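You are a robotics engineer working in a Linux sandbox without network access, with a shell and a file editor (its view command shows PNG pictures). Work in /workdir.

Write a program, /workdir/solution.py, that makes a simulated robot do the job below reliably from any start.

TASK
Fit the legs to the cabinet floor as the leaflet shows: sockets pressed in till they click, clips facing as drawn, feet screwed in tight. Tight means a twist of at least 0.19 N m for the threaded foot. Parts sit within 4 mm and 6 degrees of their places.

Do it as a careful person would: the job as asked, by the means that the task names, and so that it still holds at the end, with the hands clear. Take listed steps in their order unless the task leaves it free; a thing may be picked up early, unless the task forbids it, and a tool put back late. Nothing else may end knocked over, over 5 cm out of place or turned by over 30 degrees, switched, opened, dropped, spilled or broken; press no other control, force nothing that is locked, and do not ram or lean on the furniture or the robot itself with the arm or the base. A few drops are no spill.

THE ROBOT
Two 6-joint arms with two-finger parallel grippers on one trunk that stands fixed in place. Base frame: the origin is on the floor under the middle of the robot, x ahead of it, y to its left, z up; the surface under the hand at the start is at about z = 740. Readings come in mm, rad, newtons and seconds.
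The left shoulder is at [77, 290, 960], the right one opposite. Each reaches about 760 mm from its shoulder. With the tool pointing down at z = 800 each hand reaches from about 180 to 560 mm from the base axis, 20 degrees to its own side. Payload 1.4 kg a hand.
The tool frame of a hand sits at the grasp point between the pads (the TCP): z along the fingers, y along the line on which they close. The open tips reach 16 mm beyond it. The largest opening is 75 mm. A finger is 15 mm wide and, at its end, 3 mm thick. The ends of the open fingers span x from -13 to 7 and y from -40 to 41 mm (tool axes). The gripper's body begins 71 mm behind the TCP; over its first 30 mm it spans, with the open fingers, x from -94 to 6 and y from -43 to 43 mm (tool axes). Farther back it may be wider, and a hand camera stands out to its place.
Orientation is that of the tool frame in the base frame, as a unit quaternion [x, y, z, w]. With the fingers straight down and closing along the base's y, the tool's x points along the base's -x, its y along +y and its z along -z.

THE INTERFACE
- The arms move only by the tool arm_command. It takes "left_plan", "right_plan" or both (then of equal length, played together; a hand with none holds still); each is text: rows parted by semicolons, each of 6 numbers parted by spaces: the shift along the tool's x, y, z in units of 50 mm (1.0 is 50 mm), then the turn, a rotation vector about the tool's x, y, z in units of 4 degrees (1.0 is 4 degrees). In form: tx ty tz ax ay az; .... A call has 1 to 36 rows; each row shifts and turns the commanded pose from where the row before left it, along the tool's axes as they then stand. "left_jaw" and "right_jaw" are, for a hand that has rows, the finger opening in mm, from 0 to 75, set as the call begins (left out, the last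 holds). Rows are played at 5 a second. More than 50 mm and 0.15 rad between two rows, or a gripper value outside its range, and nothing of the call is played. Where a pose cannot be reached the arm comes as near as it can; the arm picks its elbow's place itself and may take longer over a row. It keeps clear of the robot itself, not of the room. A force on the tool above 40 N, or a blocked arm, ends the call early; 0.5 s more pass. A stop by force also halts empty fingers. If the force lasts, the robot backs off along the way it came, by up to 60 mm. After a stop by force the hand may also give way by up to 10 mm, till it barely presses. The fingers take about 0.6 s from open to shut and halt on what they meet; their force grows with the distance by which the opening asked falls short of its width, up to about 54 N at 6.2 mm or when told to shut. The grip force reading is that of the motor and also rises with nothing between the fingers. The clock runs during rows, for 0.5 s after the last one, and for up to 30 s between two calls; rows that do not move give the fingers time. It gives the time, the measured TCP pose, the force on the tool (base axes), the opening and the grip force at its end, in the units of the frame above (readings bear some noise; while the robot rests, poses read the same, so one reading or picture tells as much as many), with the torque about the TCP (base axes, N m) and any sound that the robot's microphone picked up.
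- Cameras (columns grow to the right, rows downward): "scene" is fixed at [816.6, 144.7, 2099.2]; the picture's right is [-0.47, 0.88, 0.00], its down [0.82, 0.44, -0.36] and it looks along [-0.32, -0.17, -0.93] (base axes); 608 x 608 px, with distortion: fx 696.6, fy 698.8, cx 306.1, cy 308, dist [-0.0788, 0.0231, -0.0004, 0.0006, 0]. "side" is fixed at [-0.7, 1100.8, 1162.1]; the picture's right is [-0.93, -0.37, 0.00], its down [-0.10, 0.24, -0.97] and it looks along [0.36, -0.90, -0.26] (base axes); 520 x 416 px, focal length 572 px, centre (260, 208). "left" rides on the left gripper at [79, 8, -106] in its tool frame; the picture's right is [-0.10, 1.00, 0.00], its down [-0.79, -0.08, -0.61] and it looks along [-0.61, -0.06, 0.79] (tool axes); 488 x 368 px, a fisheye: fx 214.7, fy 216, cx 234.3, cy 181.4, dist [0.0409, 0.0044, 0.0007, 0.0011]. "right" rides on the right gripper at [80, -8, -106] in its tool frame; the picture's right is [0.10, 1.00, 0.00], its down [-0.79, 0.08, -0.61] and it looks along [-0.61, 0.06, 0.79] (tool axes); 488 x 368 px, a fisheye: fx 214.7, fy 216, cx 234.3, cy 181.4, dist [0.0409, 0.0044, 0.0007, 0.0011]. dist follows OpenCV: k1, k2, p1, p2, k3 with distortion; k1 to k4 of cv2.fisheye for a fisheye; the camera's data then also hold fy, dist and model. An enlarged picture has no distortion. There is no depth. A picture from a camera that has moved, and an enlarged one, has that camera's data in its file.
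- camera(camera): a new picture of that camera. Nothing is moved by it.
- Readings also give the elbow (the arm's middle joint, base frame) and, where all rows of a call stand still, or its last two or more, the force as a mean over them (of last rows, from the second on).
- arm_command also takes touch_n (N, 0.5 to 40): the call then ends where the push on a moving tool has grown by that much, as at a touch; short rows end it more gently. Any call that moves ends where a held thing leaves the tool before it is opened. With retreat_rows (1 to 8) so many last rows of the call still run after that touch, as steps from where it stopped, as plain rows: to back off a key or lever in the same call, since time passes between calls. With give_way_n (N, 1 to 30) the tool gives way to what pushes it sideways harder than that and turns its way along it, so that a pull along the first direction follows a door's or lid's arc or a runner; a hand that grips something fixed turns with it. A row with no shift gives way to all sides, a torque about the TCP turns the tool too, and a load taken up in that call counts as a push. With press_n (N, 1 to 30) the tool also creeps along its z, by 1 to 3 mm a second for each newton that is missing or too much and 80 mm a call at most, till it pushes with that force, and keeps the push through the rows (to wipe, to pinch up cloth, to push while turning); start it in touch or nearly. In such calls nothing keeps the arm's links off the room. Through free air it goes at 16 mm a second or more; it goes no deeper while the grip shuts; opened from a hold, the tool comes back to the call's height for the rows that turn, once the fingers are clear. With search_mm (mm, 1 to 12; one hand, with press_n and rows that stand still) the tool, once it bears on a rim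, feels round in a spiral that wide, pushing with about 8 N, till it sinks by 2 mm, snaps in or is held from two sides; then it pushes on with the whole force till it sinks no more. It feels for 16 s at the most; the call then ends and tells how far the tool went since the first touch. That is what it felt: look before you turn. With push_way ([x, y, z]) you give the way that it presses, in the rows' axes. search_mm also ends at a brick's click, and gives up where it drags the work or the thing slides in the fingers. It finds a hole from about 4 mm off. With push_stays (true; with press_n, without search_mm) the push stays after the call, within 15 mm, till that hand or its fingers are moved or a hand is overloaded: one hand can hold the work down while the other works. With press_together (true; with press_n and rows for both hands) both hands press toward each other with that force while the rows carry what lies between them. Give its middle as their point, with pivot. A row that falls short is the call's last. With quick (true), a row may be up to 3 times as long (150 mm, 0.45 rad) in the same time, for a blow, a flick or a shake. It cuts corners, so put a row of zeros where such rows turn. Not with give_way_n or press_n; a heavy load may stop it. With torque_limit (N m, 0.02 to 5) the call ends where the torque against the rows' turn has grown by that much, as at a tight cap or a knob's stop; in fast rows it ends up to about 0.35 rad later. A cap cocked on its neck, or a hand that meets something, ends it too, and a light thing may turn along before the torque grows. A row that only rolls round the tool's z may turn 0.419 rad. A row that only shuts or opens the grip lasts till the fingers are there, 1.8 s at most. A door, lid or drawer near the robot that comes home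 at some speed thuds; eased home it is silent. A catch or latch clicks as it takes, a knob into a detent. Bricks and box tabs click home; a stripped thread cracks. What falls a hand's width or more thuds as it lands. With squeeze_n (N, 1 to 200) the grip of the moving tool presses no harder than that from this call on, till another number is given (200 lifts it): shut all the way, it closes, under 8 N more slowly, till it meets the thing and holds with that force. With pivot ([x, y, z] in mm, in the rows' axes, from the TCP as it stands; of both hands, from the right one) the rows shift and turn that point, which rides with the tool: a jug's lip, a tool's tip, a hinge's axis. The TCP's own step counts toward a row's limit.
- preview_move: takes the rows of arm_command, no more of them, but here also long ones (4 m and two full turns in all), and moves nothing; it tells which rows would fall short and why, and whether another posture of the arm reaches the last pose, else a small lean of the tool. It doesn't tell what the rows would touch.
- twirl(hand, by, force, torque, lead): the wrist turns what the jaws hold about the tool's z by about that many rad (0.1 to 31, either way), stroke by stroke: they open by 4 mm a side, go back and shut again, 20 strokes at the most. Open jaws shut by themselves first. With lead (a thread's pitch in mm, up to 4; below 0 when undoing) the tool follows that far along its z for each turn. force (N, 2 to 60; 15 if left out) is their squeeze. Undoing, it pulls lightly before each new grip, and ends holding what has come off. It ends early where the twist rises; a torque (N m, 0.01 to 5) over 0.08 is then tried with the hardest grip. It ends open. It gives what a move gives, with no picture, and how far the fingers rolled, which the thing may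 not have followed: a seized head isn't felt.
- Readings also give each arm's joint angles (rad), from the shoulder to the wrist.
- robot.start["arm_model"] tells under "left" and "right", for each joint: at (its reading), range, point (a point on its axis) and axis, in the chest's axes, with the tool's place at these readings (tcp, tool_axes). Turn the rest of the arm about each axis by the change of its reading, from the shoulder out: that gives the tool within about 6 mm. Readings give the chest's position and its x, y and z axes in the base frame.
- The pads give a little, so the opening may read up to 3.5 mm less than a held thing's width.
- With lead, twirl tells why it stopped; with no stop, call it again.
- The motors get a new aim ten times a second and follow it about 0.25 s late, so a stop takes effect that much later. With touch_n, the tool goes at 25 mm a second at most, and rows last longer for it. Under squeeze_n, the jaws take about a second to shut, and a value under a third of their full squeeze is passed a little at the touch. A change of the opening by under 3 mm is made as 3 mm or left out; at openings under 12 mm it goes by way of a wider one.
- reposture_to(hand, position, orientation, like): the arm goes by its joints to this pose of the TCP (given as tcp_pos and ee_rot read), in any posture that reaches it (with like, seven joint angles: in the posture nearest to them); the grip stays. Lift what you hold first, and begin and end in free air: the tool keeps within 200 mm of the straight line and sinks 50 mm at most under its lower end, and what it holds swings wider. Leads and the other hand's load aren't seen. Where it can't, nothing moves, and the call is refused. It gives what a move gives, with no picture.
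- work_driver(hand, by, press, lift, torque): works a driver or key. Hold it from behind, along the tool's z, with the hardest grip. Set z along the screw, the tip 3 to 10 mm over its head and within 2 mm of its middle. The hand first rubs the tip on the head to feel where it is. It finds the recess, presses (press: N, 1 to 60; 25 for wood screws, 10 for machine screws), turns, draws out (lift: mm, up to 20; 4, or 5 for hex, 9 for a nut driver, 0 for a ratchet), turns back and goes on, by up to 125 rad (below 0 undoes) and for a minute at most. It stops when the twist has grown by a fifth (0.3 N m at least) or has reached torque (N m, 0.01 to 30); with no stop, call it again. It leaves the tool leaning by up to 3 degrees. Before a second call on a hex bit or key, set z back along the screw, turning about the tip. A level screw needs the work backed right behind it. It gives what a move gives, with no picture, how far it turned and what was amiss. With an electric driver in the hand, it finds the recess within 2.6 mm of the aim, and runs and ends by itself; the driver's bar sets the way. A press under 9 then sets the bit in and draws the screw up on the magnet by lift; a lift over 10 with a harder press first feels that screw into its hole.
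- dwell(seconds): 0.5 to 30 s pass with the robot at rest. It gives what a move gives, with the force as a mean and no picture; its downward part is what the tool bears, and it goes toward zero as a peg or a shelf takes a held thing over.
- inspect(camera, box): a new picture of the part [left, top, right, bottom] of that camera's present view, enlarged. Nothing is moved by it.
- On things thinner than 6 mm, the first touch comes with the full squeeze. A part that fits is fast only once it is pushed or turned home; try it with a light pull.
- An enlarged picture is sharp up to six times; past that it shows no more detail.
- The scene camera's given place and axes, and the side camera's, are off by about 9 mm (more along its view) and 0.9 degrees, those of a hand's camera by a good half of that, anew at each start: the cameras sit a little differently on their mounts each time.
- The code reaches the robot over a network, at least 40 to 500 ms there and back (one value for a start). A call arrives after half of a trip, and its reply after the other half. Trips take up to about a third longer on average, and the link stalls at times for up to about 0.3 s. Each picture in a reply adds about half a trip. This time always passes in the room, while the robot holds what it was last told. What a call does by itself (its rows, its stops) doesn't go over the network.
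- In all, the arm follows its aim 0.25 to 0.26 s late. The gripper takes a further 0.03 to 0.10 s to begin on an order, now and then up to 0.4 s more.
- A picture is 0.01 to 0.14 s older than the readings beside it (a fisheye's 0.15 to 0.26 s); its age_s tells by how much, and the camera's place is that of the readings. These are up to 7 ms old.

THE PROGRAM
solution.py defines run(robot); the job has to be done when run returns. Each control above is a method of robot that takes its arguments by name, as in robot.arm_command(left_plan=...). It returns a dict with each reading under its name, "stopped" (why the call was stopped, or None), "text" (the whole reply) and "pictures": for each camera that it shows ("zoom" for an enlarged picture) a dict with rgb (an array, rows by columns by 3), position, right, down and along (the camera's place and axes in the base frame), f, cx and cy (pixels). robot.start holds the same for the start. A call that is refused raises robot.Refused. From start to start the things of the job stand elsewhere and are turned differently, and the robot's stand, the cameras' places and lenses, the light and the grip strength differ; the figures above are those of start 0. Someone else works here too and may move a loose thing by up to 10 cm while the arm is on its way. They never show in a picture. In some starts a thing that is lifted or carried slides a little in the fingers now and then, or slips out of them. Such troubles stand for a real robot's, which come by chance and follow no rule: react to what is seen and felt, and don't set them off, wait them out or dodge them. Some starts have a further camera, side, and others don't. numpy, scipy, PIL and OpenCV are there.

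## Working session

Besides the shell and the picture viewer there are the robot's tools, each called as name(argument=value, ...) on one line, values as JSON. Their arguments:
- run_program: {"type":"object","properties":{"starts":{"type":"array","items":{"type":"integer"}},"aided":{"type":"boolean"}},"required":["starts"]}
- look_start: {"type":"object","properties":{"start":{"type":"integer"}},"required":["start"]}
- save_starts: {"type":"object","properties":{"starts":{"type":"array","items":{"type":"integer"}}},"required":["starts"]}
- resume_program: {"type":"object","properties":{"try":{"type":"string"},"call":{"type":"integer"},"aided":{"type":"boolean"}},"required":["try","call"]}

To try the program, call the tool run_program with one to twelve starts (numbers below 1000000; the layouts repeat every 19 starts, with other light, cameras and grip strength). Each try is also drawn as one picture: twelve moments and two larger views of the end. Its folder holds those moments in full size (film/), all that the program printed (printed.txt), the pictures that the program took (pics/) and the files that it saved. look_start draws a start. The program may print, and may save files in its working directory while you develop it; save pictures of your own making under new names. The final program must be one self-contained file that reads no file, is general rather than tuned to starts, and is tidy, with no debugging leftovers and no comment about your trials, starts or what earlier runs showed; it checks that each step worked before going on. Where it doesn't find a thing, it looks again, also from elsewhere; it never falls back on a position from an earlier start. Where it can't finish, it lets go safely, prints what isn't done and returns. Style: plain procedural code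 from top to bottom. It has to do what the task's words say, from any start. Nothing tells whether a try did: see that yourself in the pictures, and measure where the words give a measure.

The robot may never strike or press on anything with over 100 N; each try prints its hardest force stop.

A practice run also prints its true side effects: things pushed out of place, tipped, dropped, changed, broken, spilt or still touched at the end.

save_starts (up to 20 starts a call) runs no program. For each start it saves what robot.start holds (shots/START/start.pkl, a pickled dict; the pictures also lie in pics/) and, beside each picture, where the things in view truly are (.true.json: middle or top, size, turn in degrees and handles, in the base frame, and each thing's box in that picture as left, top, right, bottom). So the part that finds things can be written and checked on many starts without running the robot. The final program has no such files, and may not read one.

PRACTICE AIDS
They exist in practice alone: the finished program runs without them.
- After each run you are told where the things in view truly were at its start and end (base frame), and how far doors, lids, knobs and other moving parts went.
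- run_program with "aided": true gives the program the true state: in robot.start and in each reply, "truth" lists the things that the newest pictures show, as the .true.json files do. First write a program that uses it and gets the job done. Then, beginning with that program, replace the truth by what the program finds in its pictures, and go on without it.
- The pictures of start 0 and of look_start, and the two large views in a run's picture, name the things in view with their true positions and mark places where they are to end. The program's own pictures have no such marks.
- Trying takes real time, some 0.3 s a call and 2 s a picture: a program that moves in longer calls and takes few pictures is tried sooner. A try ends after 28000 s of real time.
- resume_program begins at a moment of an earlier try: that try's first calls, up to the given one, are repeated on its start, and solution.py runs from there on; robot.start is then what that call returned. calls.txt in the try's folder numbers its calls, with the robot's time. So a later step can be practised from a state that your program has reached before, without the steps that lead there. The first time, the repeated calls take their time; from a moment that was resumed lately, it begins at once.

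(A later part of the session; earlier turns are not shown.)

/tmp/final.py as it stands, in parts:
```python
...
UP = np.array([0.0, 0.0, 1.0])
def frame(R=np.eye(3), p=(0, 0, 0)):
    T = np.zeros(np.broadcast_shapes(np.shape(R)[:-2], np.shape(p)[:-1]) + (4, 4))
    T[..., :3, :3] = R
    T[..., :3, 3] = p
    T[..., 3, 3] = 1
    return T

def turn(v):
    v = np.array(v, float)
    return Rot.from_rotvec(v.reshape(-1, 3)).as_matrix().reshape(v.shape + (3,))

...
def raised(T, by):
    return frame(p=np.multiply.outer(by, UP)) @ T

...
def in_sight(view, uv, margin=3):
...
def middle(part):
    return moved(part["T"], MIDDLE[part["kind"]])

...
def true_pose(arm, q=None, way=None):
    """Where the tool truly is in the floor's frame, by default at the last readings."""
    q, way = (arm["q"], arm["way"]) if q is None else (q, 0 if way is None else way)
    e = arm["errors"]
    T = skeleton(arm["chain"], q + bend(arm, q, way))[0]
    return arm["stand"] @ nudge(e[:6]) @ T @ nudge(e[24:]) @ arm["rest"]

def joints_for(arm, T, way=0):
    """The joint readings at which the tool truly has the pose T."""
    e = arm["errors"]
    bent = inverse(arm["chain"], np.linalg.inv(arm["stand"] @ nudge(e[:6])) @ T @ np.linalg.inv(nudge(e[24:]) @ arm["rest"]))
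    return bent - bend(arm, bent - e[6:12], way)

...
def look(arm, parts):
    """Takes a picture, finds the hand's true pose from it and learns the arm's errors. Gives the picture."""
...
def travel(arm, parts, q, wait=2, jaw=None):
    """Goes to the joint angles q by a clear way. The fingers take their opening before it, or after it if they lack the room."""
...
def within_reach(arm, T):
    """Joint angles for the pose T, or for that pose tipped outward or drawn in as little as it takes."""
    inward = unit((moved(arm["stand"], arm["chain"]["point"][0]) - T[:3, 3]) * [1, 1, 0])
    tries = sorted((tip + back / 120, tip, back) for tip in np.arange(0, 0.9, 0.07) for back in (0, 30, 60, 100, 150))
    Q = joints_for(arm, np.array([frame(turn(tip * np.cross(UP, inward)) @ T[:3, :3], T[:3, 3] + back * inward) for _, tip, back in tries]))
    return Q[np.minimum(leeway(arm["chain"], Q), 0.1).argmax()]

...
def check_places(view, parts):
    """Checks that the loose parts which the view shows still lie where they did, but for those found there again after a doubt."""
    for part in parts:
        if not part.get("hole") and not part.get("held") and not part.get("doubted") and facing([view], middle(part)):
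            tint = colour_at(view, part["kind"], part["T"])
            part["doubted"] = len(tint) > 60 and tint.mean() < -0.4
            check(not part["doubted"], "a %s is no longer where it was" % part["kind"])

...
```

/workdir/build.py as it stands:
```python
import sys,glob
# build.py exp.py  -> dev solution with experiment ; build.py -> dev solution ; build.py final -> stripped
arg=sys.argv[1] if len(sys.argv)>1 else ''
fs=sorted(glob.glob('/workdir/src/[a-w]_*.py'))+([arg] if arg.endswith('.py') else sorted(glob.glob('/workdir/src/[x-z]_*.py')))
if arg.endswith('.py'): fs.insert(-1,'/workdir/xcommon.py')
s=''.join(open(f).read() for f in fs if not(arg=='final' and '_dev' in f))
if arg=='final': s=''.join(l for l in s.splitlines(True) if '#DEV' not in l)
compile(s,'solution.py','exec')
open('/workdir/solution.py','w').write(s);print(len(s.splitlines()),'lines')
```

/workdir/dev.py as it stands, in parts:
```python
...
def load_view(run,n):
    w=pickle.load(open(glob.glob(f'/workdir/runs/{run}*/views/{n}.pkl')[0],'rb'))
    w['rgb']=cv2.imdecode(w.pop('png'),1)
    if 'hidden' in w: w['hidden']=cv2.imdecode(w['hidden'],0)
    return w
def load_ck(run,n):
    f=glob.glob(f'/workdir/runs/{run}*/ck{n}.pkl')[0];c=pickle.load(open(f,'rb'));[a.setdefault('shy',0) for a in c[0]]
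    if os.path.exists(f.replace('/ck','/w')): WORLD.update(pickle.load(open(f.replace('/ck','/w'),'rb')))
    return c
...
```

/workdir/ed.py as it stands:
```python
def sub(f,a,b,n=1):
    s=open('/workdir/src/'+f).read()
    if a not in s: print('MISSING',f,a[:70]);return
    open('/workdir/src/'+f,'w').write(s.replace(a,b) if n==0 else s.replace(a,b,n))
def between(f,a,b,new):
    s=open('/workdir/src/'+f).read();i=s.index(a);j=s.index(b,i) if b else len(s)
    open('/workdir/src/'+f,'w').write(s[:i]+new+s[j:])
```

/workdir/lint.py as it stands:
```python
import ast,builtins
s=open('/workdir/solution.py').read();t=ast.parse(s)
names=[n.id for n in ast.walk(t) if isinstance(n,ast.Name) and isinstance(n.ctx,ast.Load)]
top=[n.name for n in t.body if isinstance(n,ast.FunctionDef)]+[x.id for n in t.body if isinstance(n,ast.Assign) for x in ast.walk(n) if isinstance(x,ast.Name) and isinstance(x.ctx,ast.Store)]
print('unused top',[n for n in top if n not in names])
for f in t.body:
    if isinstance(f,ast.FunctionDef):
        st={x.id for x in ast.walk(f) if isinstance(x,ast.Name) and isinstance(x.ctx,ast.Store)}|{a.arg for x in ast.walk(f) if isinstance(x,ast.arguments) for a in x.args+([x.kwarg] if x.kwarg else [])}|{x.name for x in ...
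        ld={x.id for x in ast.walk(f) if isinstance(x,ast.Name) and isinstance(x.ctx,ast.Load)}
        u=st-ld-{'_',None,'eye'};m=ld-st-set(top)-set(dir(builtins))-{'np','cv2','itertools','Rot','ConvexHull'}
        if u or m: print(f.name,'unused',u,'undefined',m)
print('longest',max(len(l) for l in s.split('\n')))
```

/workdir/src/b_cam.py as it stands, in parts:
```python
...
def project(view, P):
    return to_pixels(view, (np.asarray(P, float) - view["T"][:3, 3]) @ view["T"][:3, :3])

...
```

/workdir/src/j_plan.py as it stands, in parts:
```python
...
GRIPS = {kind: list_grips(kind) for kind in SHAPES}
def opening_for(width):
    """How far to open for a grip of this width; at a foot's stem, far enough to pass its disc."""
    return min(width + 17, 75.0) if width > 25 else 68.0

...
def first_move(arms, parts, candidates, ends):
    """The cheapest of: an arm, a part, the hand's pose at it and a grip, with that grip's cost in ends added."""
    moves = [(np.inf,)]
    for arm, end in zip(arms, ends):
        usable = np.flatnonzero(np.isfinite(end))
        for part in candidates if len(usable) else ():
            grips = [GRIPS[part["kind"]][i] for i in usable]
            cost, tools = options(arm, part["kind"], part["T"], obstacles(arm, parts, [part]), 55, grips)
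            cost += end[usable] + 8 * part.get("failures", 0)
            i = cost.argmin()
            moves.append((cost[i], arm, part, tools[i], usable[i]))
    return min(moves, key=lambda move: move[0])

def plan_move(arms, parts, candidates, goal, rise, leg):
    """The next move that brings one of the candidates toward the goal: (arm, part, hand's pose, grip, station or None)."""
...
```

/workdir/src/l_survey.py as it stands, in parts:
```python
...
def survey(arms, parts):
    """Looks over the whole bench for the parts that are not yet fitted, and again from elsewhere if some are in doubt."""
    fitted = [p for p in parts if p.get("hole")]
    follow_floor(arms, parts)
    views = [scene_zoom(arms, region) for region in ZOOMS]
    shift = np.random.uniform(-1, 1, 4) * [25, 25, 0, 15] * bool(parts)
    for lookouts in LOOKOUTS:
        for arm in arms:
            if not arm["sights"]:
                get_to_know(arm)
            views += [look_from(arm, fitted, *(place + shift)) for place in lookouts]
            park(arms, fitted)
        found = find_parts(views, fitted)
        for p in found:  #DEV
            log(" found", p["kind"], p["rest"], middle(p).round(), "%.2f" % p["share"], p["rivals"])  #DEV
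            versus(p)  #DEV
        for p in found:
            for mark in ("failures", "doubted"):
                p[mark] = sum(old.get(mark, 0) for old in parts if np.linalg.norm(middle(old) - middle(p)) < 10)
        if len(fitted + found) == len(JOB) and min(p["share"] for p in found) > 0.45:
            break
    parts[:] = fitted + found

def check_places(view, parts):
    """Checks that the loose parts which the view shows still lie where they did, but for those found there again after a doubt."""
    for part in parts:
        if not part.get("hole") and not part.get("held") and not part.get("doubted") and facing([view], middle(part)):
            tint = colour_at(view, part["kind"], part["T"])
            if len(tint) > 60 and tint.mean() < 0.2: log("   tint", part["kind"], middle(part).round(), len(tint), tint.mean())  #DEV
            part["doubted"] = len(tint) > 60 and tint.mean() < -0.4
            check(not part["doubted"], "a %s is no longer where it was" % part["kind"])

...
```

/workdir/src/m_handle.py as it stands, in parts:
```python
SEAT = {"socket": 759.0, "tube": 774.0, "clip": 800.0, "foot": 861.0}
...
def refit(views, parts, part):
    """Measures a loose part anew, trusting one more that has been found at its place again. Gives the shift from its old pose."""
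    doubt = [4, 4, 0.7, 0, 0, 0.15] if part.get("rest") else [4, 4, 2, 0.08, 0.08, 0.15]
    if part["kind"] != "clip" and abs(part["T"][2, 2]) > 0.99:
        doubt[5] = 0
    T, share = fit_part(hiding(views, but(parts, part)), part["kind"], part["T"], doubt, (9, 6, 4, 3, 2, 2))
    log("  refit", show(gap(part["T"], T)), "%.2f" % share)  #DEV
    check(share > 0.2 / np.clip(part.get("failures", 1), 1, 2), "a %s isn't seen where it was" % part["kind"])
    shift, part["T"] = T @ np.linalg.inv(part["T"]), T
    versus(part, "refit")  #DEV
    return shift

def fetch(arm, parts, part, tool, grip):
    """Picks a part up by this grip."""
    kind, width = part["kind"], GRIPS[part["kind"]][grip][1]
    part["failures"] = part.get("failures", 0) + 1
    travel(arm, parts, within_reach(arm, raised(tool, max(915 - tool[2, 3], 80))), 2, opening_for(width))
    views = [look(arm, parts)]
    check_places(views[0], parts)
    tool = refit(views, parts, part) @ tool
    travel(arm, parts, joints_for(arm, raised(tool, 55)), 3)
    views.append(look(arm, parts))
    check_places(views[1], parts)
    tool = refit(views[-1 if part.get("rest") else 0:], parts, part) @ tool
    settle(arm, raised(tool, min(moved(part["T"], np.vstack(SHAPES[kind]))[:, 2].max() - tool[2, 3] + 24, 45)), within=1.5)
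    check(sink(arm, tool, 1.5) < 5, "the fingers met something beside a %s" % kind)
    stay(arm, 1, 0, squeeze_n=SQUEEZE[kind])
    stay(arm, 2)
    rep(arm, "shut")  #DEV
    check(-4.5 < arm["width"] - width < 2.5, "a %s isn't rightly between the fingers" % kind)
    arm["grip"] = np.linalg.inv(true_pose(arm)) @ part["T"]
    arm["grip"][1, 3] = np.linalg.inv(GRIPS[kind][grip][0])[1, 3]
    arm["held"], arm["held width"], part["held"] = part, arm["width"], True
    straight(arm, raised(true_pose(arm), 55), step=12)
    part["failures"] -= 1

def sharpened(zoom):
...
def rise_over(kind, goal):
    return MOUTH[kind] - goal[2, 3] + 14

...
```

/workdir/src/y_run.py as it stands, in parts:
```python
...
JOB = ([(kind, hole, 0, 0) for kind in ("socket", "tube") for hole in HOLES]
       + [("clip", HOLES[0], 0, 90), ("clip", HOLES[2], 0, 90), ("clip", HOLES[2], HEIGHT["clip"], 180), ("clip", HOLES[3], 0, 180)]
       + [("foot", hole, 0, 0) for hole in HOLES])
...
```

```bash
cd /workdir && cat > /tmp/e1.py <<'EOF'
import sys;sys.path.insert(0,'/workdir')
from ed import *
sub('j_plan.py','''            cost += end[usable] + 8 * part.get("failures", 0)
''','''            cost += end[usable] + sum(8 + 4 * (tools[:, :3, 2] @ way > 0.98) for way in part.get("failed ways", []))
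''')
sub('l_survey.py','''            for mark in ("failures", "doubted"):
                p[mark] = sum(old.get(mark, 0) for old in parts if np.linalg.norm(middle(old) - middle(p)) < 10)
''','''            before = [old for old in parts if np.linalg.norm(middle(old) - middle(p)) < 10]
            p["failed ways"] = [way for old in before for way in old.get("failed ways", [])]
            p["doubted"] = any(old.get("doubted") for old in before)
''')
sub('m_handle.py','''np.clip(part.get("failures", 1), 1, 2)''','''np.clip(len(part["failed ways"]), 1, 3)''')
sub('m_handle.py','''    part["failures"] = part.get("failures", 0) + 1
''','''    part["failed ways"].append(tool[:3, 2])
''')
sub('m_handle.py','''    tool = refit(views, parts, part) @ tool
    travel(arm, parts, joints_for(arm, raised(tool, 55)), 3)
''','''    if in_sight(views[0], project(views[0], middle(part)), 35):
        tool = refit(views, parts, part) @ tool
    travel(arm, parts, joints_for(arm, raised(tool, 55)), 3)
''')
sub('m_handle.py','''    part["failures"] -= 1
''','''    part["failed ways"].pop()
''')
sub('j_plan.py','''part.get("failed ways", []))''','''part["failed ways"])''')
sub('l_survey.py','''old.get("failed ways", [])]''','''old["failed ways"]]''')
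sub('l_survey.py','''any(old.get("doubted") for old in before)''','''any(old["doubted"] for old in before)''')
sub('l_survey.py','''not part.get("doubted") and facing''','''not part["doubted"] and facing''')
EOF
python3 /tmp/e1.py; grep -n "doubted\|failed ways" src/*.py; cat src/n_screw.py; grep -n "parts.append\|parts +=\|parts\[:\]\|\"kind\":" src/*.py
```

```text
src/j_plan.py:137:            cost += end[usable] + sum(8 + 4 * (tools[:, :3, 2] @ way > 0.98) for way in part["failed ways"])
src/l_survey.py:96:            p["failed ways"] = [way for old in before for way in old["failed ways"]]
src/l_survey.py:97:            p["doubted"] = any(old["doubted"] for old in before)
src/l_survey.py:105:        if not part.get("hole") and not part.get("held") and not part["doubted"] and facing([view], middle(part)):
src/l_survey.py:108:            part["doubted"] = len(tint) > 60 and tint.mean() < -0.4
src/l_survey.py:109:            check(not part["doubted"], "a %s is no longer where it was" % part["kind"])
src/m_handle.py:13:    check(share > 0.2 / np.clip(len(part["failed ways"]), 1, 3), "a %s isn't seen where it was" % part["kind"])
src/m_handle.py:21:    part["failed ways"].append(tool[:3, 2])
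src/m_handle.py:41:    part["failed ways"].pop()

GRIP_Z = 888.0
# A foot goes in by so many mm, in a little under so many degrees.
THREAD, RUN_DOWN = 12.0, 1180.0
# The strokes that tighten it: which way from straight outward and how far the leg is leant, and the share of the push aside.
TIGHTENING = [(0, 5.3, 0.4), (90, 5.3, 0.3), (-90, 5.3, 1.0), (0, 5.3, 0.8), (90, 5.3, 0.6), (-90, 5.3, 1.2), (0, 0, 0)]

def leaning(hole, way, by):
    """The move that leans a leg by so many degrees this way, about its root."""
    root = frame(p=[*hole, SEAT["tube"] + 11])
    return root @ frame(turn(np.radians(by) * np.cross(UP, way))) @ np.linalg.inv(root)

def plan_strokes(arms, parts, hole, most=16, elbow=0.0):
    """The arm and the hand's poses, in at most so many steps of 10 degrees, for the best clockwise stroke on a foot.

    Where it can be, the elbow stays bent by the given angle.
    """
    best = (-np.inf, None, None)
    headings = np.arange(180, -181, -10)
    for arm in arms:
        solids = obstacles(arm, parts, [p for p in parts if p.get("hole") == hole and p["kind"] in ("tube", "foot")])
        for pitch in range(0, 46, 5):
            poses = pointing([*hole, GRIP_Z], headings, pitch)
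            Q = joints_for(arm, raised(poses[:, None], np.array([-6, 40])))
            ok = (leeway(arm["chain"], Q).min(1) > 0.12) & (room_for(arm, Q[:, 0], hand_skin(75), solids) > 7)
            first = 0
            for i in range(len(ok)):
                if not ok[i]:
                    first = i + 1
                elif i > first and np.abs(Q[i, 0] - Q[i - 1, 0]).max() > 0.6:
                    first = i
                first = max(first, i - most)
                if i - first < 4:
                    continue
                merit = (i - first - pitch / 4 - 0.2 * abs(Q[(first + i) // 2, 0, 5]) + (arm["side"] * hole[1] > 0) * 3
                         - 60 * max(elbow - Q[first:i + 1, 0, 2].min(), 0))
                if merit > best[0]:
                    best = (merit, arm, poses[first:i + 1])
    check(best[1], "no hand can turn a foot")
    return best[1:]

def grip_foot(arm, poses):
    """Goes over these poses and comes down on the last, as friction would leave the hand low after a push, and grips."""
    go(arm, joints_for(arm, np.array([*raised(poses, 14), poses[-1]])), step=44, wait=2)
    rep(arm, "at foot")  #DEV
    stay(arm, 1, 0, squeeze_n=200)
    check(abs(arm["width"] - 55) < 4, "a foot isn't rightly between the fingers")

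def hardest_push(arm, Q):
    """The push straight down, in N, at which the soft joints have given so far that the arm would soon count as blocked."""
    give = np.sum(forward(arm["chain"], Q)[1][:, 2] ** 2 / STIFFNESS, 1).max() / 1000
    return min(36, 112 / give)

def tighten(arm, parts, hole):
    """Twists a seated foot tight. Its tube would spin along, so it is pressed down and leant against its socket's wall.

    Each stroke pushes as hard as the arm will, if only till it counts as blocked. The softer the arm, the more it
    pushes aside as well; a stiff one would pry the socket out.
    """
    poses = plan_strokes([arm], parts, hole, 4, 1.1)[1]
    most = hardest_push(arm, joints_for(arm, poses))
    outward = unit(np.r_[hole - moved(arm["stand"], arm["chain"]["point"][0])[:2], 0])
    strokes = 0
    for heading, lean, share in TIGHTENING:
        way = turn(np.radians(heading) * UP) @ outward
        aside, Q = share * (40 - most) / 4.5 * way, joints_for(arm, leaning(hole, way, lean) @ poses)
        grip_foot(arm, true_pose(arm, line(arm, poses[0])))
        play(arm, Q[:1], step=10, push=aside - min(0.9 * most, 24) * UP)
        rep(arm, "lean")  #DEV
        if arm["aim"] is None:
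            most *= 0.85
        else:
            play(arm, Q[1:], step=44, push=aside - 33 * UP)
            strokes += 1
            rep(arm, " tight %d %.1f %.0f %.2f" % (heading, aside @ way, most, twist_on(arm)))  #DEV
        relieve(arm)
        stay(arm, 1, 75)
        leg_state(hole, "twisted")  #DEV
    check(strokes > 3, "a foot can't be twisted tight")

def foot_height(arm, parts, foot):
    """How far a foot is seen to stand over the place where it is screwed in fully."""
    home = frame(p=[*foot["hole"], SEAT["foot"] - THREAD])
    for rise in (40, 55, 70):
        straight(arm, raised(true_pose(arm), GRIP_Z + rise - true_pose(arm)[2, 3]), step=20, wait=3)
        views = hiding([look(arm, parts)], [p for p in parts if p.get("hole") != foot["hole"]])
        fits = [fit_edges(views, part_edges("foot"), lambda x: frame(p=x) @ raised(home, z), [1.5, 1.5, 4], (8, 6, 4, 3, 2, 2), None, 0.4)
                + (z,) for z in (0, 6, 12)]
        x, matched, seen, _, z = max(fits, key=lambda fit: fit[1] / (fit[2] + 10))
        log("  foot", x, z, matched, seen)  #DEV
        if matched > 0.45 * seen + 10:
            return z + x[2]
    check(False, "a foot isn't seen on its leg")

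def come_to_foot(arms, arm, parts, pose):
    park(arms, parts, arm)
    travel(arm, parts, joints_for(arm, raised(pose, 40)), 3, 75)
    look(arm, parts)
    settle(arm, raised(pose, 34), within=2)
    check(sink(arm, pose, 3) < 12, "the fingers met something beside a foot")

def screw(arms, parts, foot):
    """Runs a foot down in strokes and tightens it."""
    hole = foot["hole"]
    arm, poses = plan_strokes(arms, parts, hole)
    log("strokes", hole, arm["hand"], len(poses), "pitch %.0f" % np.degrees(np.arccos(min(1, -poses[0][2, 2]))))  #DEV
    come_to_foot(arms, arm, parts, poses[0])
    Q = joints_for(arm, poses)
    at, push = 0, min(18, 0.85 * hardest_push(arm, Q))
    while foot.setdefault("turned", 0) < RUN_DOWN:
        grip_foot(arm, poses[at::-1])
        play(arm, Q[[0, *range(min(len(Q), int((RUN_DOWN - foot["turned"]) / 10) + 2))]], step=44, wait=1, push=-push * UP)
        push *= 0.85 if arm["aim"] is None else 1
        check(push > 8, "a foot can't be turned")
        at = np.abs(Q - (arm["q"] if arm["aim"] is None else arm["goal"])).max(1).argmin()
        foot["turned"] += 10 * at
        rep(arm, "turn %.2f" % twist_on(arm))  #DEV
        leg_state(hole, "turn")  #DEV
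        relieve(arm)
        stay(arm, 1, 75)
    half = len(Q) // 2
    go(arm, Q[np.linspace(at, half, abs(at - half) + 1).astype(int)], step=44)
    foot["turned"] -= 300
    tighten(arm, parts, hole)
    above = foot_height(arm, parts, foot)
    foot["turned"] -= 90 * max(above, 0)
    check(above < 3, "a foot isn't screwed in fully")
    foot.update(T=raised(foot["T"], -THREAD), tight=True)
    leg_state(hole, "tight")  #DEV
src/d_shapes.py:92:        parts.append(np.column_stack([moved(T, P), np.tile([*T[:3, :2] @ way, layer], (n, 1))]))
src/d_shapes.py:104:        parts.append(np.column_stack([HOLE_R * way + [x, y, FLOOR_Z], -way, np.full(24, BLUE)]))
src/i_find.py:175:                guesses.append({"kind": kind, "rest": rest, "merit": merit[i, j], "at": np.array([xs[i], ys[j]]),
src/j_plan.py:74:    own = solids_of([{"kind": kind, "T": np.eye(4)}])
src/j_plan.py:99:        own = solids_of([{"kind": kind, "T": T}])
src/l_survey.py:100:    parts[:] = fitted + found
```

```bash
cd /workdir && cat src/o_clips.py; cat src/z_dev.py
```

```text
# A clip's plate all but outweighs its ring, so it tips over the rim that it rests on unless it lies well inward.
RIM = 20.3
# How far the lower of two clips turns when their leg is jogged for the upper.
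JOG_TURN = 0.04

def look_at(arm, parts, point, way):
    """A picture that shows a point clear of the fingers, from low down and looking about along this way or against it."""
    swing, slope, far, heading, pitch = (v.ravel() for v in np.meshgrid(
        np.radians(np.arange(-180, 180, 15)), [0.6, 0.9, 1.3], [170, 220], np.arange(-180, 180, 20), [-20, 0, 20, 40]))
    poses = pointing([0, 0, 0], heading, pitch)
    eye = point + far[:, None] * unit(UP + slope[:, None] * (turn(np.multiply.outer(swing, UP)) @ way))
    poses[:, :3, 3] = eye - moved(poses, arm["mount"][:3, 3])
    sight = unit(moved(np.linalg.inv(poses @ arm["mount"]), point))
    hand = unit(moved(np.linalg.inv(arm["mount"]), np.vstack(jaw_pieces(75))))
    good = np.flatnonzero((sight[:, 2] > 0.8) & (np.abs(sight[:, 1]) < 0.5) & ((sight @ hand.T).max(1) < 0.965))
    Q = joints_for(arm, poses[good])
    cost = (3 * np.arcsin(np.abs(np.sin(swing))) + np.abs(swing) / 5 + far / 100 - 2 * slope)[good]
    cost += 0.5 * np.linalg.norm(Q - arm["q"], axis=1)
    reached = leeway(arm["chain"], Q) > 0.08
    check(reached.any(), "a pose is out of reach")
    Q = Q[reached][np.argsort(cost[reached])[:400]]
    travel(arm, parts, Q[np.minimum(room_for(arm, Q, hand_skin(75), obstacles(arm, parts)), 18).argmax()], 3, 75)
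    return look(arm, parts)

def clip_pose(goal, x):
    """A clip's pose on its leg, from its shift outward, aside and up, its roll and tip over the rim, and its turn."""
    return goal @ frame(turn(x[5] * UP)) @ frame(turn([x[3], x[4], 0]), [RIM, x[1], x[2]]) @ frame(p=[x[0] - RIM, 0, 0])

def place_by_socket(zoom, socket):
    """Corrects the place of an enlarged picture by the outline of a seated socket in it."""
    orange = cv2.dilate((tints(zoom)[..., 1] > 0).astype(np.uint8), np.ones((13, 13)))
    tube = paint(zoom, [drum(17, HEIGHT["socket"] - 5, 125), drum(29, 120, 134)], socket["T"], 3)
    bare = dict(zoom, hidden=zoom["hidden"] | orange | tube)
    x, matched, seen, _ = fit_edges([bare], lambda eye: outline(SHAPES["socket"][1:], eye, DARK, 1.0),
                                    lambda x: frame(p=x) @ socket["T"], [1.5] * 3, sharpened(zoom), None, 0.5)
    log("  socket", x, matched, seen)  #DEV
    if matched > 0.7 * seen + 10:
        zoom["T"] = frame(p=-x) @ zoom["T"]

def measure_clip(arm, parts, clip):
    """Finds how a clip lies on its leg, from beside its plate."""
    goal, hole = clip["goal"], clip["hole"]
    socket = next(p for p in parts if p["kind"] == "socket" and p.get("hole") == hole)
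    leg = [drum(16.5, goal[2, 3] + HEIGHT["clip"], MOUTH["clip"]) + [*hole, 0]]
    over = [p for p in parts if p["kind"] in ("clip", "foot") and p.get("hole") and p["T"][2, 3] > goal[2, 3] + 10]
    edges, doubt = part_edges("clip", 1.0), [3, 2, 0.6, 0.03, 0.5, 3]
    turns = np.radians(np.arange(-180, 180, 6))
    for swing in (0, 0, 0.6, -0.6, 1.2, -1.2):
        side = unit(clip["T"][:3, 1] * [1, 1, 0])
        side = turn(swing * UP) @ side * np.copysign(1, -side[:2] @ hole)
        view = look_at(arm, parts, moved(clip["T"], [15, 0, 7]), side)
        zoom = close_up(arm, view, np.vstack([moved(goal, drum(42, 0, 14)), *hulls([socket])]))
        place_by_socket(zoom, socket)
        view, zoom = (dict(v, hidden=v["hidden"] | paint(v, leg, grow=2)) for v in hiding([view, zoom], over))
        cover = np.array([colour_at(view, "clip", goal @ frame(turn(a * UP))).sum() for a in turns])
        peaks = np.flatnonzero((cover >= np.roll(cover, 1)) & (cover > np.roll(cover, -1)))
        fits = []
        for a in (clip.get("lie", np.zeros(6))[5], *turns[peaks[np.argsort(-cover[peaks])[:3]]]):
            for out, tip in ((-1, 0), (0, 0.24)):
                x = fit_edges([view], edges, lambda x: clip_pose(goal, x), doubt, (6, 4, 3, 2), [out, 0, 0, 0, tip, a], 0.5)[0]
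                fits.append(fit_edges([zoom], edges, lambda x: clip_pose(goal, x), doubt, sharpened(zoom)[1:], x, 0.7))
        x, matched, seen, _ = max(fits, key=lambda fit: fit[1] ** 1.5 / (fit[2] + 20))
        x[5] = (x[5] + np.pi) % (2 * np.pi) - np.pi
        log("  CLIP", zoom["n"], show(x), matched, seen, moved(np.linalg.inv(clip_pose(goal, x)), view["T"][:3, 3]).round())  #DEV
        fit_edges([zoom], edges, lambda x: clip_pose(goal, x), doubt, (2,), x, 0.7); KEPT[-1]["fit"] = zoom.get("fit")  #DEV
        if matched > 0.35 * seen + 10 and np.abs(x[:3]).max() < 6:
            clip.update(lie=x, T=clip_pose(goal, x))
            eye = moved(np.linalg.inv(clip["T"]), view["T"][:3, 3])
            if matched > 0.5 * seen + 15 and (swing or abs(x[5]) > 0.35 or abs(eye[0] - 15) < 1.2 * abs(eye[1])):
                return
    check(False, "a clip isn't seen on its leg")

def sits_well(lie, degrees):
    return np.hypot(1.6 * max(lie[4], 0), lie[5]) < np.radians(degrees) and abs(lie[3]) < 0.07 and np.linalg.norm(lie[:2]) < 3.2

def list_rubs(opening):
    """The tool's poses in a clip's frame in which a fingertip just touches the face of its plate, their costs and their ways out.

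    Open fingers straddle the leg and lean aside past its foot; shut ones lean in from the front.
    """
    if opening:
        side, lean, out, spin = (v.ravel() for v in np.meshgrid([-90, 90], np.r_[-55:-24:5, 45:66:5], [3, 8, 14], np.arange(-40, 41, 8)))
        tools = (frame(turn(np.outer(np.radians(spin), UP))) @ frame(turn(np.outer(np.radians(out), [0, 1, 0])))
                 @ pointing([0, 0, 0], side, lean))
        cost = (lean / 35) ** 2 + ((out - 6) / 6) ** 2 + (spin / 14) ** 2
        fingers = np.array([np.vstack(finger_pieces(opening)[0::2][int(T[0, 1] > 0)]) for T in tools])
        away = np.outer(np.sign(tools[:, 1, 2]), [0, -48, 0]) + [6, 0, 20]
    else:
        side, lean, spin = (v.ravel() for v in np.meshgrid(np.arange(-90, 91, 15), np.arange(10, 56, 7.5), np.arange(0, 360, 20)))
        axes = turn(np.outer(np.radians(side), UP))[:, :, 1]
        tools = frame(turn(np.radians(lean)[:, None] * axes)) @ pointing([0, 0, 0], spin)
        cost = 5 + (lean / 25) ** 2
        fingers = np.tile(np.vstack(finger_pieces(0)[0::2]), (len(tools), 1, 1))
        away = np.tile([10.0, 0, 25], (len(tools), 1))
    corners = fingers @ np.swapaxes(tools[:, :3, :3], 1, 2)
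    tip = fingers[0, :, 2] > 0
    first = corners[:, tip, 0].min(1)
    weights = np.exp((first[:, None] - corners[:, tip, 0]) / 1.5)
    touch = np.sum(weights[..., None] * corners[:, tip], 1) / weights.sum(1)[:, None]
    tools[:, :3, 3] = [36, 0, 8.5] - np.column_stack([first, touch[:, 1:]])
    good = (corners[:, ~tip, 0].min(1) > first + 0.5) & (tools[:, 0, 0] < 0.35 + opening)
    return tools[good], cost[good], away[good]

RUBS = {opening: list_rubs(opening) for opening in (75, 0)}

def plan_rub(arms, parts, clip, shy):
    """The arm, its opening, pose and way out at a clip's plate, and the turns through which to rub it, as far toward its goal as it can."""
    riders = [p for p in parts if p["kind"] == "clip" and p.get("hole") == clip["hole"] and p["goal"][2, 3] > clip["goal"][2, 3]]
    yaw, off = clip["lie"][5], clip["lie"][5] + JOG_TURN * len(riders)
    # The finger slips and the arm falls short, so the aim lies beyond the goal.
    by = (off + np.sign(off) * (min(0.025 + 0.3 * abs(off), 0.14) + clip.get("beyond", 0))) * (abs(off) > 0.04)
    poses = clip["goal"] @ frame(turn(np.outer(np.linspace(yaw, yaw - by, int(abs(by) / 0.17) + 2), UP)))
    best = (np.inf,)
    for arm, (opening, (tools, cost, away)) in itertools.product(arms, RUBS.items()):
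        fixed = obstacles(arm, parts, [clip, *riders], shy)
        for hand, used in clip.get("rubs", ()):
            cost = cost + 2.5 * (hand == arm["hand"]) * (np.abs(tools - used)[:, :3, :3].max((1, 2)) < 0.3)
        stops = frame(p=np.stack([0 * away + [-2, 0, 0], 0 * away + [6, 0, -6], away / 2 + [3, 0, -3], away], 1)) @ tools[:, None]
        alive, (spare, room) = np.arange(len(tools)), np.full((2, len(tools)), np.inf)
        for i, pose in enumerate(poses):
            solids = fixed + placed(solids_of(riders), pose @ np.linalg.inv(poses[0]))
            T = pose @ stops[alive]
            Q = joints_for(arm, T)
            spare[alive] = np.minimum(spare[alive], leeway(arm["chain"], Q).min(1)) * (above_ground(T[:, 1], np.vstack(PALM + CAMERA)) > 5)
            Q, alive = Q[spare[alive] > 0.04], alive[spare[alive] > 0.04]
            for k in range(4):
                if len(alive):
                    room[alive] = np.minimum(room[alive], room_for(arm, Q[:, k], hand_skin(opening), solids))
                    Q, alive = Q[room[alive] > 3], alive[room[alive] > 3]
            if not len(alive):
                break
            total = cost[alive] + 300 / (room[alive] ** 2 + 5) + 0.25 / spare[alive] + (i < len(poses) - 1) * (12 + 4 * (len(poses) - i))
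            if total.min() < best[0] and (i > 1 or i == len(poses) - 1):
                best = (total.min(), arm, opening, tools[alive[total.argmin()]], away[alive[total.argmin()]], poses[:i + 1])
    log("  plan %.1f" % best[0], shy)  #DEV
    return best[1:]

def creep(arm, Q, step):
    """Moves slowly through Q, and then leads on those joints that friction has kept short of its end."""
    go(arm, Q, step=step, wait=2)
    for _ in range(2):
        short = np.maximum((Q[-1] - arm["q"]) * arm["way"], 0) * arm["way"]
        if np.linalg.norm(forward(arm["chain"], arm["q"])[1][:3] @ short) < 1.2:
            break
        go(arm, [arm["goal"] + 0.7 * short], step=step, wait=2)
    log("  creep", ((Q[-1] - arm["q"]) * arm["way"] * 1e3).round(), DEV["where"]())  #DEV

def rub(arms, parts, clip, arm, opening, tool, away, poses):
    """Pushes a clip's plate inward with a fingertip, lifts it level and draws it round by friction, and eases off.

    The depth varies from try to try, as the arm errs: a clip that rides on another takes less of it.
    """
    at = lambda pose, out, up: pose @ frame(p=[out, 0, up]) @ tool
    tries = len(clip.setdefault("rubs", []))
    depth = (3.0, 2.2, 3.8, 2.6)[tries % 4] - 0.8 * (clip["goal"][2, 3] > SEAT["clip"]) - 0.6 * (not opening)
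    top = (0.5, 1.5, 0)[tries % 3]
    drop = 2 + 17 * np.clip(clip["lie"][4], 0, 0.28)
    log("RUB", clip["hole"], clip["goal"][2, 3], arm["hand"], len(poses), "x", tool[:3, 0], "z", tool[:3, 2], "o %d" % opening, "depth %.1f,%.1f drop %.1f" % (depth, top, drop), show(clip["lie"]))  #DEV
    tip = moved(np.linalg.inv(tool), [36, 0, 8.5])  #DEV
    DEV["where"] = lambda: (moved(np.linalg.inv(DEV["pose"]) @ true_pose(arm), tip) - moved(tool, tip)).round(1)  #DEV
    DEV["pose"] = poses[0]  #DEV
    clip["rubs"].append((arm["hand"], tool))
    park(arms, parts, arm)
    travel(arm, parts, joints_for(arm, poses[0] @ frame(p=away) @ tool), 2, opening)
    look(arm, parts)
    straight(arm, at(poses[0], 6, -drop), step=10, wait=2)
    look(arm, parts)
    settle(arm, at(poses[0], 4.5, -drop), unit(UP - poses[0][:3, 0]), within=1.3, tries=3, run_up=3)
    creep(arm, joints_for(arm, np.array([at(poses[0], 3, 0.5 - drop), at(poses[0], -depth, top)]), arm["way"]), 2)
    leg_state(clip["hole"], "lifted")  #DEV
    if np.linalg.norm(gap(poses[0], poses[-1])) > 0.01:
        DEV["pose"] = poses[-1]  #DEV
        creep(arm, joints_for(arm, at(poses[1:], -depth, top), arm["way"]), 4)
        leg_state(clip["hole"], "drawn")  #DEV
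    straight(arm, at(poses[-1], 4, top + 2), step=1.2)
    straight(arm, poses[-1] @ frame(p=away) @ tool, step=10)
    leg_state(clip["hole"], "left")  #DEV
    clip.update(T=poses[-1], lie=gap(clip["goal"], poses[-1]))

def jog_leg(arms, parts, clip, by):
    """Leans a leg toward a clip's plate and spins it by so many rad, holding its foot too lightly to undo it.

    The clip tips, jams and goes along. The ring of a clip under it is left as far toward that plate as it goes.
    """
    hole, way = clip["hole"], unit(clip["T"][:3, 0] * [1, 1, 0])
    arm, poses = plan_strokes(arms, parts, hole)
    steps = min(int(abs(by) / np.radians(10)) + 1, len(poses) - 1)
    by = np.sign(by) * min(abs(by), np.radians(10) * steps)
    poses = poses[steps:] if by > 0 else poses[:-steps]
    pose = poses[np.abs(poses[:, :3, 1] @ way).argmax()]
    poses = frame(turn(np.outer(np.linspace(0, by, steps + 1), UP)) @ pose[:3, :3], pose[:3, 3])
    log("JOG", hole, arm["hand"], "%.0f" % np.degrees(by))  #DEV
    come_to_foot(arms, arm, parts, pose)
    stay(arm, 1, 0, squeeze_n=4)
    stay(arm, 2)
    go(arm, joints_for(arm, leaning(hole, way, 5) @ poses[[0, *range(steps + 1)]]), step=8)
    leg_state(hole, "rocked")  #DEV
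    go(arm, [joints_for(arm, leaning(hole, way, 1.5) @ poses[-1])], step=4, wait=2)
    stay(arm, 2, 75)
    straight(arm, raised(true_pose(arm), 40), step=20)
    leg_state(hole, "righted")  #DEV
    clip["lie"][4:] = 0.26, clip["lie"][5] + by
    clip["T"] = clip_pose(clip["goal"], clip["lie"])

def set_clips(arms, parts, hole):
    """Brings a leg's clips, which screwing drags round and tips, level and to face as drawn. Counts how often they are seen so."""
    everywhere = [p for p in parts if p["kind"] == "clip" and p.get("hole")]
    clips = sorted((p for p in everywhere if p["hole"] == hole), key=lambda p: p["goal"][2, 3])
    lower, upper, arm = clips[0], clips[-1], arms[int(hole[1] < 0)]
    rubbed, jogs = None, 0
    if all(p["checks"] == 1 for p in everywhere):
        park(arms, parts, arm)
        order(arm, "dwell", seconds=30)
    for tries in range(10 * len(clips)):
        park(arms, parts, arm)
        follow_floor(arms, parts)
        for clip in clips[::-1]:
            measure_clip(arm, parts, clip)
        leg_state(hole, "seen")  #DEV
        degrees = min(3.6 + 0.6 * (len(clips) + lower["checks"] + lower["rounds"]) + 0.1 * tries, 5.2)
        if all(sits_well(clip["lie"], degrees) for clip in clips):
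            for clip in clips:
                clip["checks"] += 1
            return
        for clip in everywhere:
            clip["checks"] = min(clip["checks"], int(clip["hole"] != hole))
        if rubbed:
            short = rubbed["lie"][5] * np.sign(rubbed["was"]) > 0.06 and abs(rubbed["was"]) < 0.35
            rubbed["beyond"] = min(rubbed.get("beyond", 0) + 0.03, 0.09) * short
        # Turning the lower clip takes the upper along and upsets it, but the upper's weight keeps the lower level.
        astray = abs(lower["lie"][5] + JOG_TURN * (not jogs)) > np.radians(degrees)
        turns = [lower, upper] if astray or sits_well(upper["lie"], degrees) else [upper]
        if turns[0] is not lower and upper["lie"][4] > 0.07 and jogs < 1 + (abs(upper["lie"][5]) > 0.2):
            jog_leg(arms, parts, upper, -upper["lie"][5] * (abs(upper["lie"][5]) > 0.05))
            rubbed, jogs = None, jogs + 1
            continue
        plans = ((clip, plan_rub(arms, parts, clip, shy)) for clip in turns[:len(clips)] for shy in (6, 0, -3))
        rubbed, plan = next((pair for pair in plans if pair[1]), (None, None))
        if plan:
            rubbed["was"], jogs = rubbed["lie"][5], 0
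            rub(arms, parts, rubbed, *plan)
        else:
            jog_leg(arms, parts, upper, -upper["lie"][5] + 0.3 * (abs(upper["lie"][5]) < 0.05) * (-1) ** tries)
    for clip in clips:
        clip["rounds"] += 1

OFF={0:(100,0),1:(0,0),2:(50,-50),3:(0,0),4:(50,150),5:(50,-50),6:(100,0),7:(150,50),8:(0,0),9:(100,50),10:(50,0),11:(100,150),12:(150,50),13:(150,0),14:(0,0),15:(0,50),16:(150,150),17:(50,50),18:(0,100)}
class Spy:
    def __init__(s,r): s.r=r;s.start=r.start;s.n=0;s.truth=r.start.get('truth');s.Refused=r.Refused;s.clock=r.start['clock']
    def __getattr__(s,k):
        def f(**a):
            if s.clock>DEV.get('tmax',2500)+200: raise KeyboardInterrupt
            s.n+=1;o=getattr(s.r,k)(**a);s.clock=o.get('clock',s.clock)
            if o.get('truth'): s.truth=o['truth']
            if 'heard' in o['text'] and 'snap' not in o['text']: log('HEARD',[l for l in o['text'].split('\n') if 'heard' in l])
            return o
        return f
def flush_views():
    for v in KEPT:
        w={k:x for k,x in v.items() if k not in('layers','tints','rgb')}
        w['png']=cv2.imencode('.png',v['rgb'])[1]
        if 'hidden' in w: w['hidden']=cv2.imencode('.png',w['hidden'])[1]
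        os.makedirs('views',exist_ok=True);pickle.dump(w,open('views/%d.pkl'%v['n'],'wb'))
    KEPT.clear()
def checkpoint(arms,parts,done):
    n=DEV['robot'].n;flush_views();log('CHECKPOINT',n,'done',done)
    pickle.dump(([{k:v for k,v in a.items() if k!='robot' and k!='reply'} for a in arms],parts,done,n),open('ck%d.pkl'%n,'wb'));pickle.dump({'bench':WORLD['bench'],'scene':dict(WORLD['scene'],layers=None,hidden=None)},open('w%d.pkl'%n,'wb'))
    if done>=DEV.get('until',99) or DEV['robot'].clock>DEV.get('tmax',2500) or os.path.exists('/workdir/STOP') or os.path.exists('STOP'): raise KeyboardInterrupt
def restore(robot):
    arms,parts,done,robot.n=pickle.load(open(DEV['resume'],'rb'))
    for a in arms:
        a['robot']=robot;a.setdefault('shy',0)
        if DEV.get('call',robot.n)!=robot.n: a['aim']=None;a['q']=np.array(robot.start[a['hand']+'_joint angles'])[a['chain']['used']]
    robot.n=DEV.get('call',robot.n)
    w=DEV['resume'].replace('/ck','/w')
    for p in parts:
        if p.get('hole'): p.setdefault('goal',p['T']);p.setdefault('checks',0);p.setdefault('rounds',0)
    if os.path.exists(w): WORLD.update(pickle.load(open(w,'rb')))
    else:
        stands=[a['stand'] for a in arms];park(arms,parts);place_scene(arms)
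        for a,s in zip(arms,stands): a['stand']=s
    return arms,parts
real_run=run
if os.path.exists('/workdir/exp.py'): exec(open('/workdir/exp.py').read())
def run(robot):
    import json,traceback
    start=int(os.getcwd().split('start')[-1].split('_')[0].split('/')[0]) if 'start' in os.getcwd() else None
    if os.path.exists('/workdir/dev.json'): DEV.update(json.load(open('/workdir/dev.json')))
    if robot.start['clock']<1: DEV['resume']=None
    if start is None: start=DEV['start']
    DEV.update(robot=Spy(robot),log=open('log.txt','w'),centre=np.array([335+OFF[start%19][0],-105+OFF[start%19][1],0.]))
    try: work(*restore(DEV['robot'])) if DEV.get('resume') else real_run(DEV['robot'])
    except KeyboardInterrupt: print('stopped early')
    except Exception: log(traceback.format_exc());print(traceback.format_exc()[-400:])
    finally: flush_views();log('END')
```

```bash
cd /workdir && python3 - <<'EOF'
s=open('dev.py').read()
s=s.replace("[a.setdefault('shy',0) for a in c[0]]","[a.setdefault('shy',0) for a in c[0]];[(p.setdefault('failed ways',[]),p.setdefault('doubted',False)) for p in c[1]]")
open('dev.py','w').write(s)
from ed import *
sub('z_dev.py',"    for p in parts:\n        if p.get('hole')","    for p in parts:\n        p.setdefault('failed ways',[]);p.setdefault('doubted',False)\n        if p.get('hole')")
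EOF
grep -n CHECKPOINT runs/059_start216/log.txt | tail -10; sed -n 808,818p runs/059_start216/log.txt; ls runs/059_start216/views | sort -n | sed -n '/^70/p'
cat > an70.py <<'EOF'
exec(open('dev.py').read())
log=lambda *a:0
arms,parts,_,_=load_ck('059_start216',701);exec(open('src/y_run.py').read().split('def set_aside')[0],globals())
step=[s for s in JOB if not any(p.get('step')==s for p in parts)][0];kind,hole,height,heading=step
goal=frame(turn(np.radians(heading)*UP),[*hole,SEAT[kind]+height]);rise=rise_over(kind,goal);leg=[p for p in parts if p.get('hole')==hole]
loose=[p for p in parts if p['kind']==kind and not p.get('hole')]
for k in range(3):
    t=time.time();arm,part,tool,grip,st=plan_move(arms,parts,loose,goal,rise,leg)
    print(arm['hand'],middle(part).round(),np.degrees(np.arccos(-tool[2,2])),GRIPS[kind][grip][1],time.time()-t)
    v=load_view('059_start216',707)
    for up in (max(915-tool[2,3],80),55):
        T=true_pose(arm,within_reach(arm,raised(tool,up)))@arm['mount'];w=dict(v,T=T)
        print(up,project(w,middle(part)),in_sight(w,project(w,middle(part)),35))
    part['failed ways'].append(tool[:3,2])
EOF
python3 an70.py
```

```text
711:#630 t1003 c39 CHECKPOINT 630 done 13
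772:#673 t1056 c41 CHECKPOINT 673 done 14
807:#701 t1101 c43 CHECKPOINT 701 done 15
831:#739 t1198 c68 CHECKPOINT 739 done 15
855:#776 t1288 c92 CHECKPOINT 776 done 15
879:#813 t1379 c118 CHECKPOINT 813 done 15
903:#850 t1470 c144 CHECKPOINT 850 done 15
927:#887 t1560 c169 CHECKPOINT 887 done 15
951:#924 t1650 c194 CHECKPOINT 924 done 15
975:#961 t1743 c222 CHECKPOINT 961 done 15
#702 t1101 c43   floor (0.4 -0.0 0.0 | 0.0 0.0 0.0) 131 131 [0.12 0.13]
#702 t1101 c65   plan 42.9
#702 t1101 c65 MOVE ('foot', (-85.0, -160.0), 0, 0) left [244. 427. 762.] pitch 50 w 22 [[-0.5, -0.86, 0.14], [-64.11, -41.13, 792.84]]
#707 t1140 c65   poor 0/0 (0.0 -0.0 0.0 | 0.0 -0.0 -0.0)
#707 t1140 c65   poor 0/0 (0.0 -0.0 0.0 | 0.0 -0.0 -0.0)
#707 t1140 c66   poor 0/0 (0.0 -0.0 0.0 | 0.0 -0.0 -0.0)
#707 t1140 c66   look 0/0 (0.0 -0.0 0.0 | 0.0 -0.0 -0.0) (0.0 -0.0 0.0 | -0.0 -0.0 0.0)
#707 t1140 c66   refit (1.9 0.9 0.1 | 0.0 -0.0 0.0) 0.00
#707 t1140 c66 SETBACK a foot isn't seen where it was 
#708 t1142 c66 relieved l [240.8 424.6 916.8] F [-9.2, -1.2, -1.1] Q [0.01, -0.12, -0.03] w 67.9  
#712 t1151 c66   floor (0.3 -0.1 0.0 | 0.0 0.0 0.0) 227 227 [0.08 0.1 ]
70.pkl
701.pkl
702.pkl
707.pkl
left [244. 427. 762.] 50.00003098504129 22 21.4598331451416
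140.42885121691506 [224.16 -10.33] False
55 [230.54  79.03] True
left [244. 427. 762.] 50.00003098504129 22 21.762981414794922
140.42885121691506 [224.16 -10.33] False
55 [230.54  79.03] True
left [244. 427. 762.] 50.00003098504129 22 21.840057134628296
140.42885121691506 [224.16 -10.33] False
55 [230.54  79.03] True
```

```bash
cd /workdir && python3 - <<'EOF'
from ed import *
between('m_handle.py','    travel(arm, parts, within_reach(arm, raised(tool, max(915','    travel(arm, parts, joints_for(arm, raised(tool, 55)), 3)','''    for rise in (max(915 - tool[2, 3], 80), 80):
        travel(arm, parts, within_reach(arm, raised(tool, rise)), 2, opening_for(width))
        views = [look(arm, parts)]
        check_places(views[0], parts)
        if in_sight(views[0], project(views[0], middle(part)), 30):
            break
    tool = refit(views, parts, part) @ tool
''')
EOF
sed -n 17,46p src/m_handle.py; sed -i 's/for up in (max(915-tool\[2,3\],80),55)/for up in (max(915-tool[2,3],80),80,55)/; s/range(3)/range(1)/' an70.py; python3 an70.py; cat an68.py | head -40
```

```text
def fetch(arm, parts, part, tool, grip):
    """Picks a part up by this grip."""
    kind, width = part["kind"], GRIPS[part["kind"]][grip][1]
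    part["failed ways"].append(tool[:3, 2])
    for rise in (max(915 - tool[2, 3], 80), 80):
        travel(arm, parts, within_reach(arm, raised(tool, rise)), 2, opening_for(width))
        views = [look(arm, parts)]
        check_places(views[0], parts)
        if in_sight(views[0], project(views[0], middle(part)), 30):
            break
    tool = refit(views, parts, part) @ tool
    travel(arm, parts, joints_for(arm, raised(tool, 55)), 3)
    views.append(look(arm, parts))
    check_places(views[1], parts)
    tool = refit(views[-1 if part.get("rest") else 0:], parts, part) @ tool
    settle(arm, raised(tool, min(moved(part["T"], np.vstack(SHAPES[kind]))[:, 2].max() - tool[2, 3] + 24, 45)), within=1.5)
    check(sink(arm, tool, 1.5) < 5, "the fingers met something beside a %s" % kind)
    stay(arm, 1, 0, squeeze_n=SQUEEZE[kind])
    stay(arm, 2)
    rep(arm, "shut")  #DEV
    check(-4.5 < arm["width"] - width < 2.5, "a %s isn't rightly between the fingers" % kind)
    arm["grip"] = np.linalg.inv(true_pose(arm)) @ part["T"]
    arm["grip"][1, 3] = np.linalg.inv(GRIPS[kind][grip][0])[1, 3]
    arm["held"], arm["held width"], part["held"] = part, arm["width"], True
    straight(arm, raised(true_pose(arm), 55), step=12)
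    part["failed ways"].pop()

def sharpened(zoom):
    """Search widths that suit an enlarged picture, for a fit that is already near."""
left [244. 427. 762.] 50.00003098504129 22 21.87332272529602
140.42885121691506 [224.16 -10.33] False
80 [228.28  51.09] True
55 [230.54  79.03] True
exec(open('/workdir/dev.py').read())
import re
d='/workdir/runs/058_start186'
class R:
    n=0;clock=0
    def camera(s,camera):
        f=glob.glob(d+'/pics/%03d_*.json'%s.n)[0];p=json.load(open(f));p['rgb']=cv2.imread(f[:-4]+'png')[...,::-1].copy();return {'pictures':{camera:p}}
arm=load_ck('058_start186',re.search(r'CHECKPOINT (\d+)',open(d+'/log.txt').read())[1])[0][0];r=R();arm.update(robot=r,sights=[],errors=0*arm['errors'],rest=np.eye(4),mount=arm['given mount'],width=75)
for r.n in sorted(int(os.path.basename(f)[:3]) for f in glob.glob(d+'/pics/0[0-3]?_left.json'))[1:]: look(arm,[])
```

```bash
cd /workdir && ls runs/059_start216 | grep -v "^ck\|^w[0-9]"; head -c 1500 runs/059_start216/calls.txt; echo; df -h /workdir | tail -1; free -m; du -sh runs
```

```text
calls.txt
film
film.png
log.txt
pics
printed.txt
solution.py
views
1 0.8 s reposture_to
2 3.9 s arm_command
3 4.7 s reposture_to
4 7.7 s arm_command
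5 7.8 s camera
6 8.8 s inspect
7 9.0 s inspect
8 9.2 s inspect
9 9.4 s inspect
10 9.7 s inspect
11 15.6 s arm_command
12 15.7 s camera
13 18.6 s arm_command
14 18.7 s camera
15 19.3 s inspect
16 20.9 s arm_command
17 22.2 s arm_command
18 22.3 s camera
19 26.1 s arm_command
20 26.2 s camera
21 29.0 s arm_command
22 29.1 s camera
23 31.6 s arm_command
24 31.8 s camera
25 34.7 s arm_command
26 34.9 s camera
27 40.0 s arm_command
28 44.9 s arm_command
29 45.0 s camera
30 47.9 s arm_command
31 48.0 s camera
32 48.6 s inspect
33 50.3 s arm_command
34 51.6 s arm_command
35 51.7 s camera
36 55.6 s arm_command
37 55.7 s camera
38 58.4 s arm_command
39 58.6 s camera
40 61.1 s arm_command
41 61.2 s camera
42 64.2 s arm_command
43 64.3 s camera
44 69.1 s arm_command
45 75.8 s inspect
46 77.1 s reposture_to
47 79.0 s arm_command
48 83.2 s arm_command
49 83.3 s camera
50 85.4 s arm_command
51 85.5 s camera
52 88.1 s arm_command
53 90.1 s arm_command
54 91.6 s arm_command
55 92.7 s arm_command
56 94.9 s arm_command
57 97.8 s arm_command
58 98.0 s camera
59 98.2 s inspect
60 99.6 s arm_command
61 102.0 s arm_command
62 104.7 s arm_command
63 107.3 s arm_command
64 109.9 s arm_command
65 110.1 s camera
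66 112.8 s arm_command
67 115.4 s arm_command
68 115.5 s camera
69 117.2 s arm_command
70 117.4 s camera
71 117.6 s camera
72 119.3 s arm_command
73 120.7 s arm_command
74 121.6 s reposture_to
75 121.7 s camera
7
/dev/vda        252G   23G   59G  29% /
               total        used        free      shared  buff/cache   available
Mem:            3984         435        3328          13         516        3549
Swap:              0           0           0
22G	runs
```

```bash
cd /workdir && rm -f STOP exp.py && python3 build.py final && python3 lint.py && wc -l solution.py && python3 -c "
import time;t=time.time();exec(open('solution.py').read());print('import',time.time()-t)" && grep -n "DEV\|log(\|open(\|pickle" solution.py | head; cp solution.py final_060.py
```

```text
1906 lines
unused top ['run']
longest 140
1906 solution.py
import 0.504812479019165
143:        v = np.log(cv2.GaussianBlur(view["rgb"].astype(np.float32), (0, 0), 0.6) + 60)
379:    rgb = np.log(sample(view["rgb"], project(view, np.dstack([x, y, np.full(x.shape, FLOOR_Z)]))).astype(np.float32) + 40)
676:        v = np.log(cv2.GaussianBlur(view["rgb"].astype(np.float32), (0, 0), 0.8) + 10)
680:        wood = wood if len(wood) > 20 else np.log([[190.0, 165.0, 130.0]])
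686:        orange = np.maximum(orange, np.clip(np.minimum((v[..., 0] - np.log(252)) / 0.04, (r - b) / 0.08), -1, 0))
733:            band, shaft, *beside = np.log(np.median(sample(view["rgb"], uv), 1) + 10)
```

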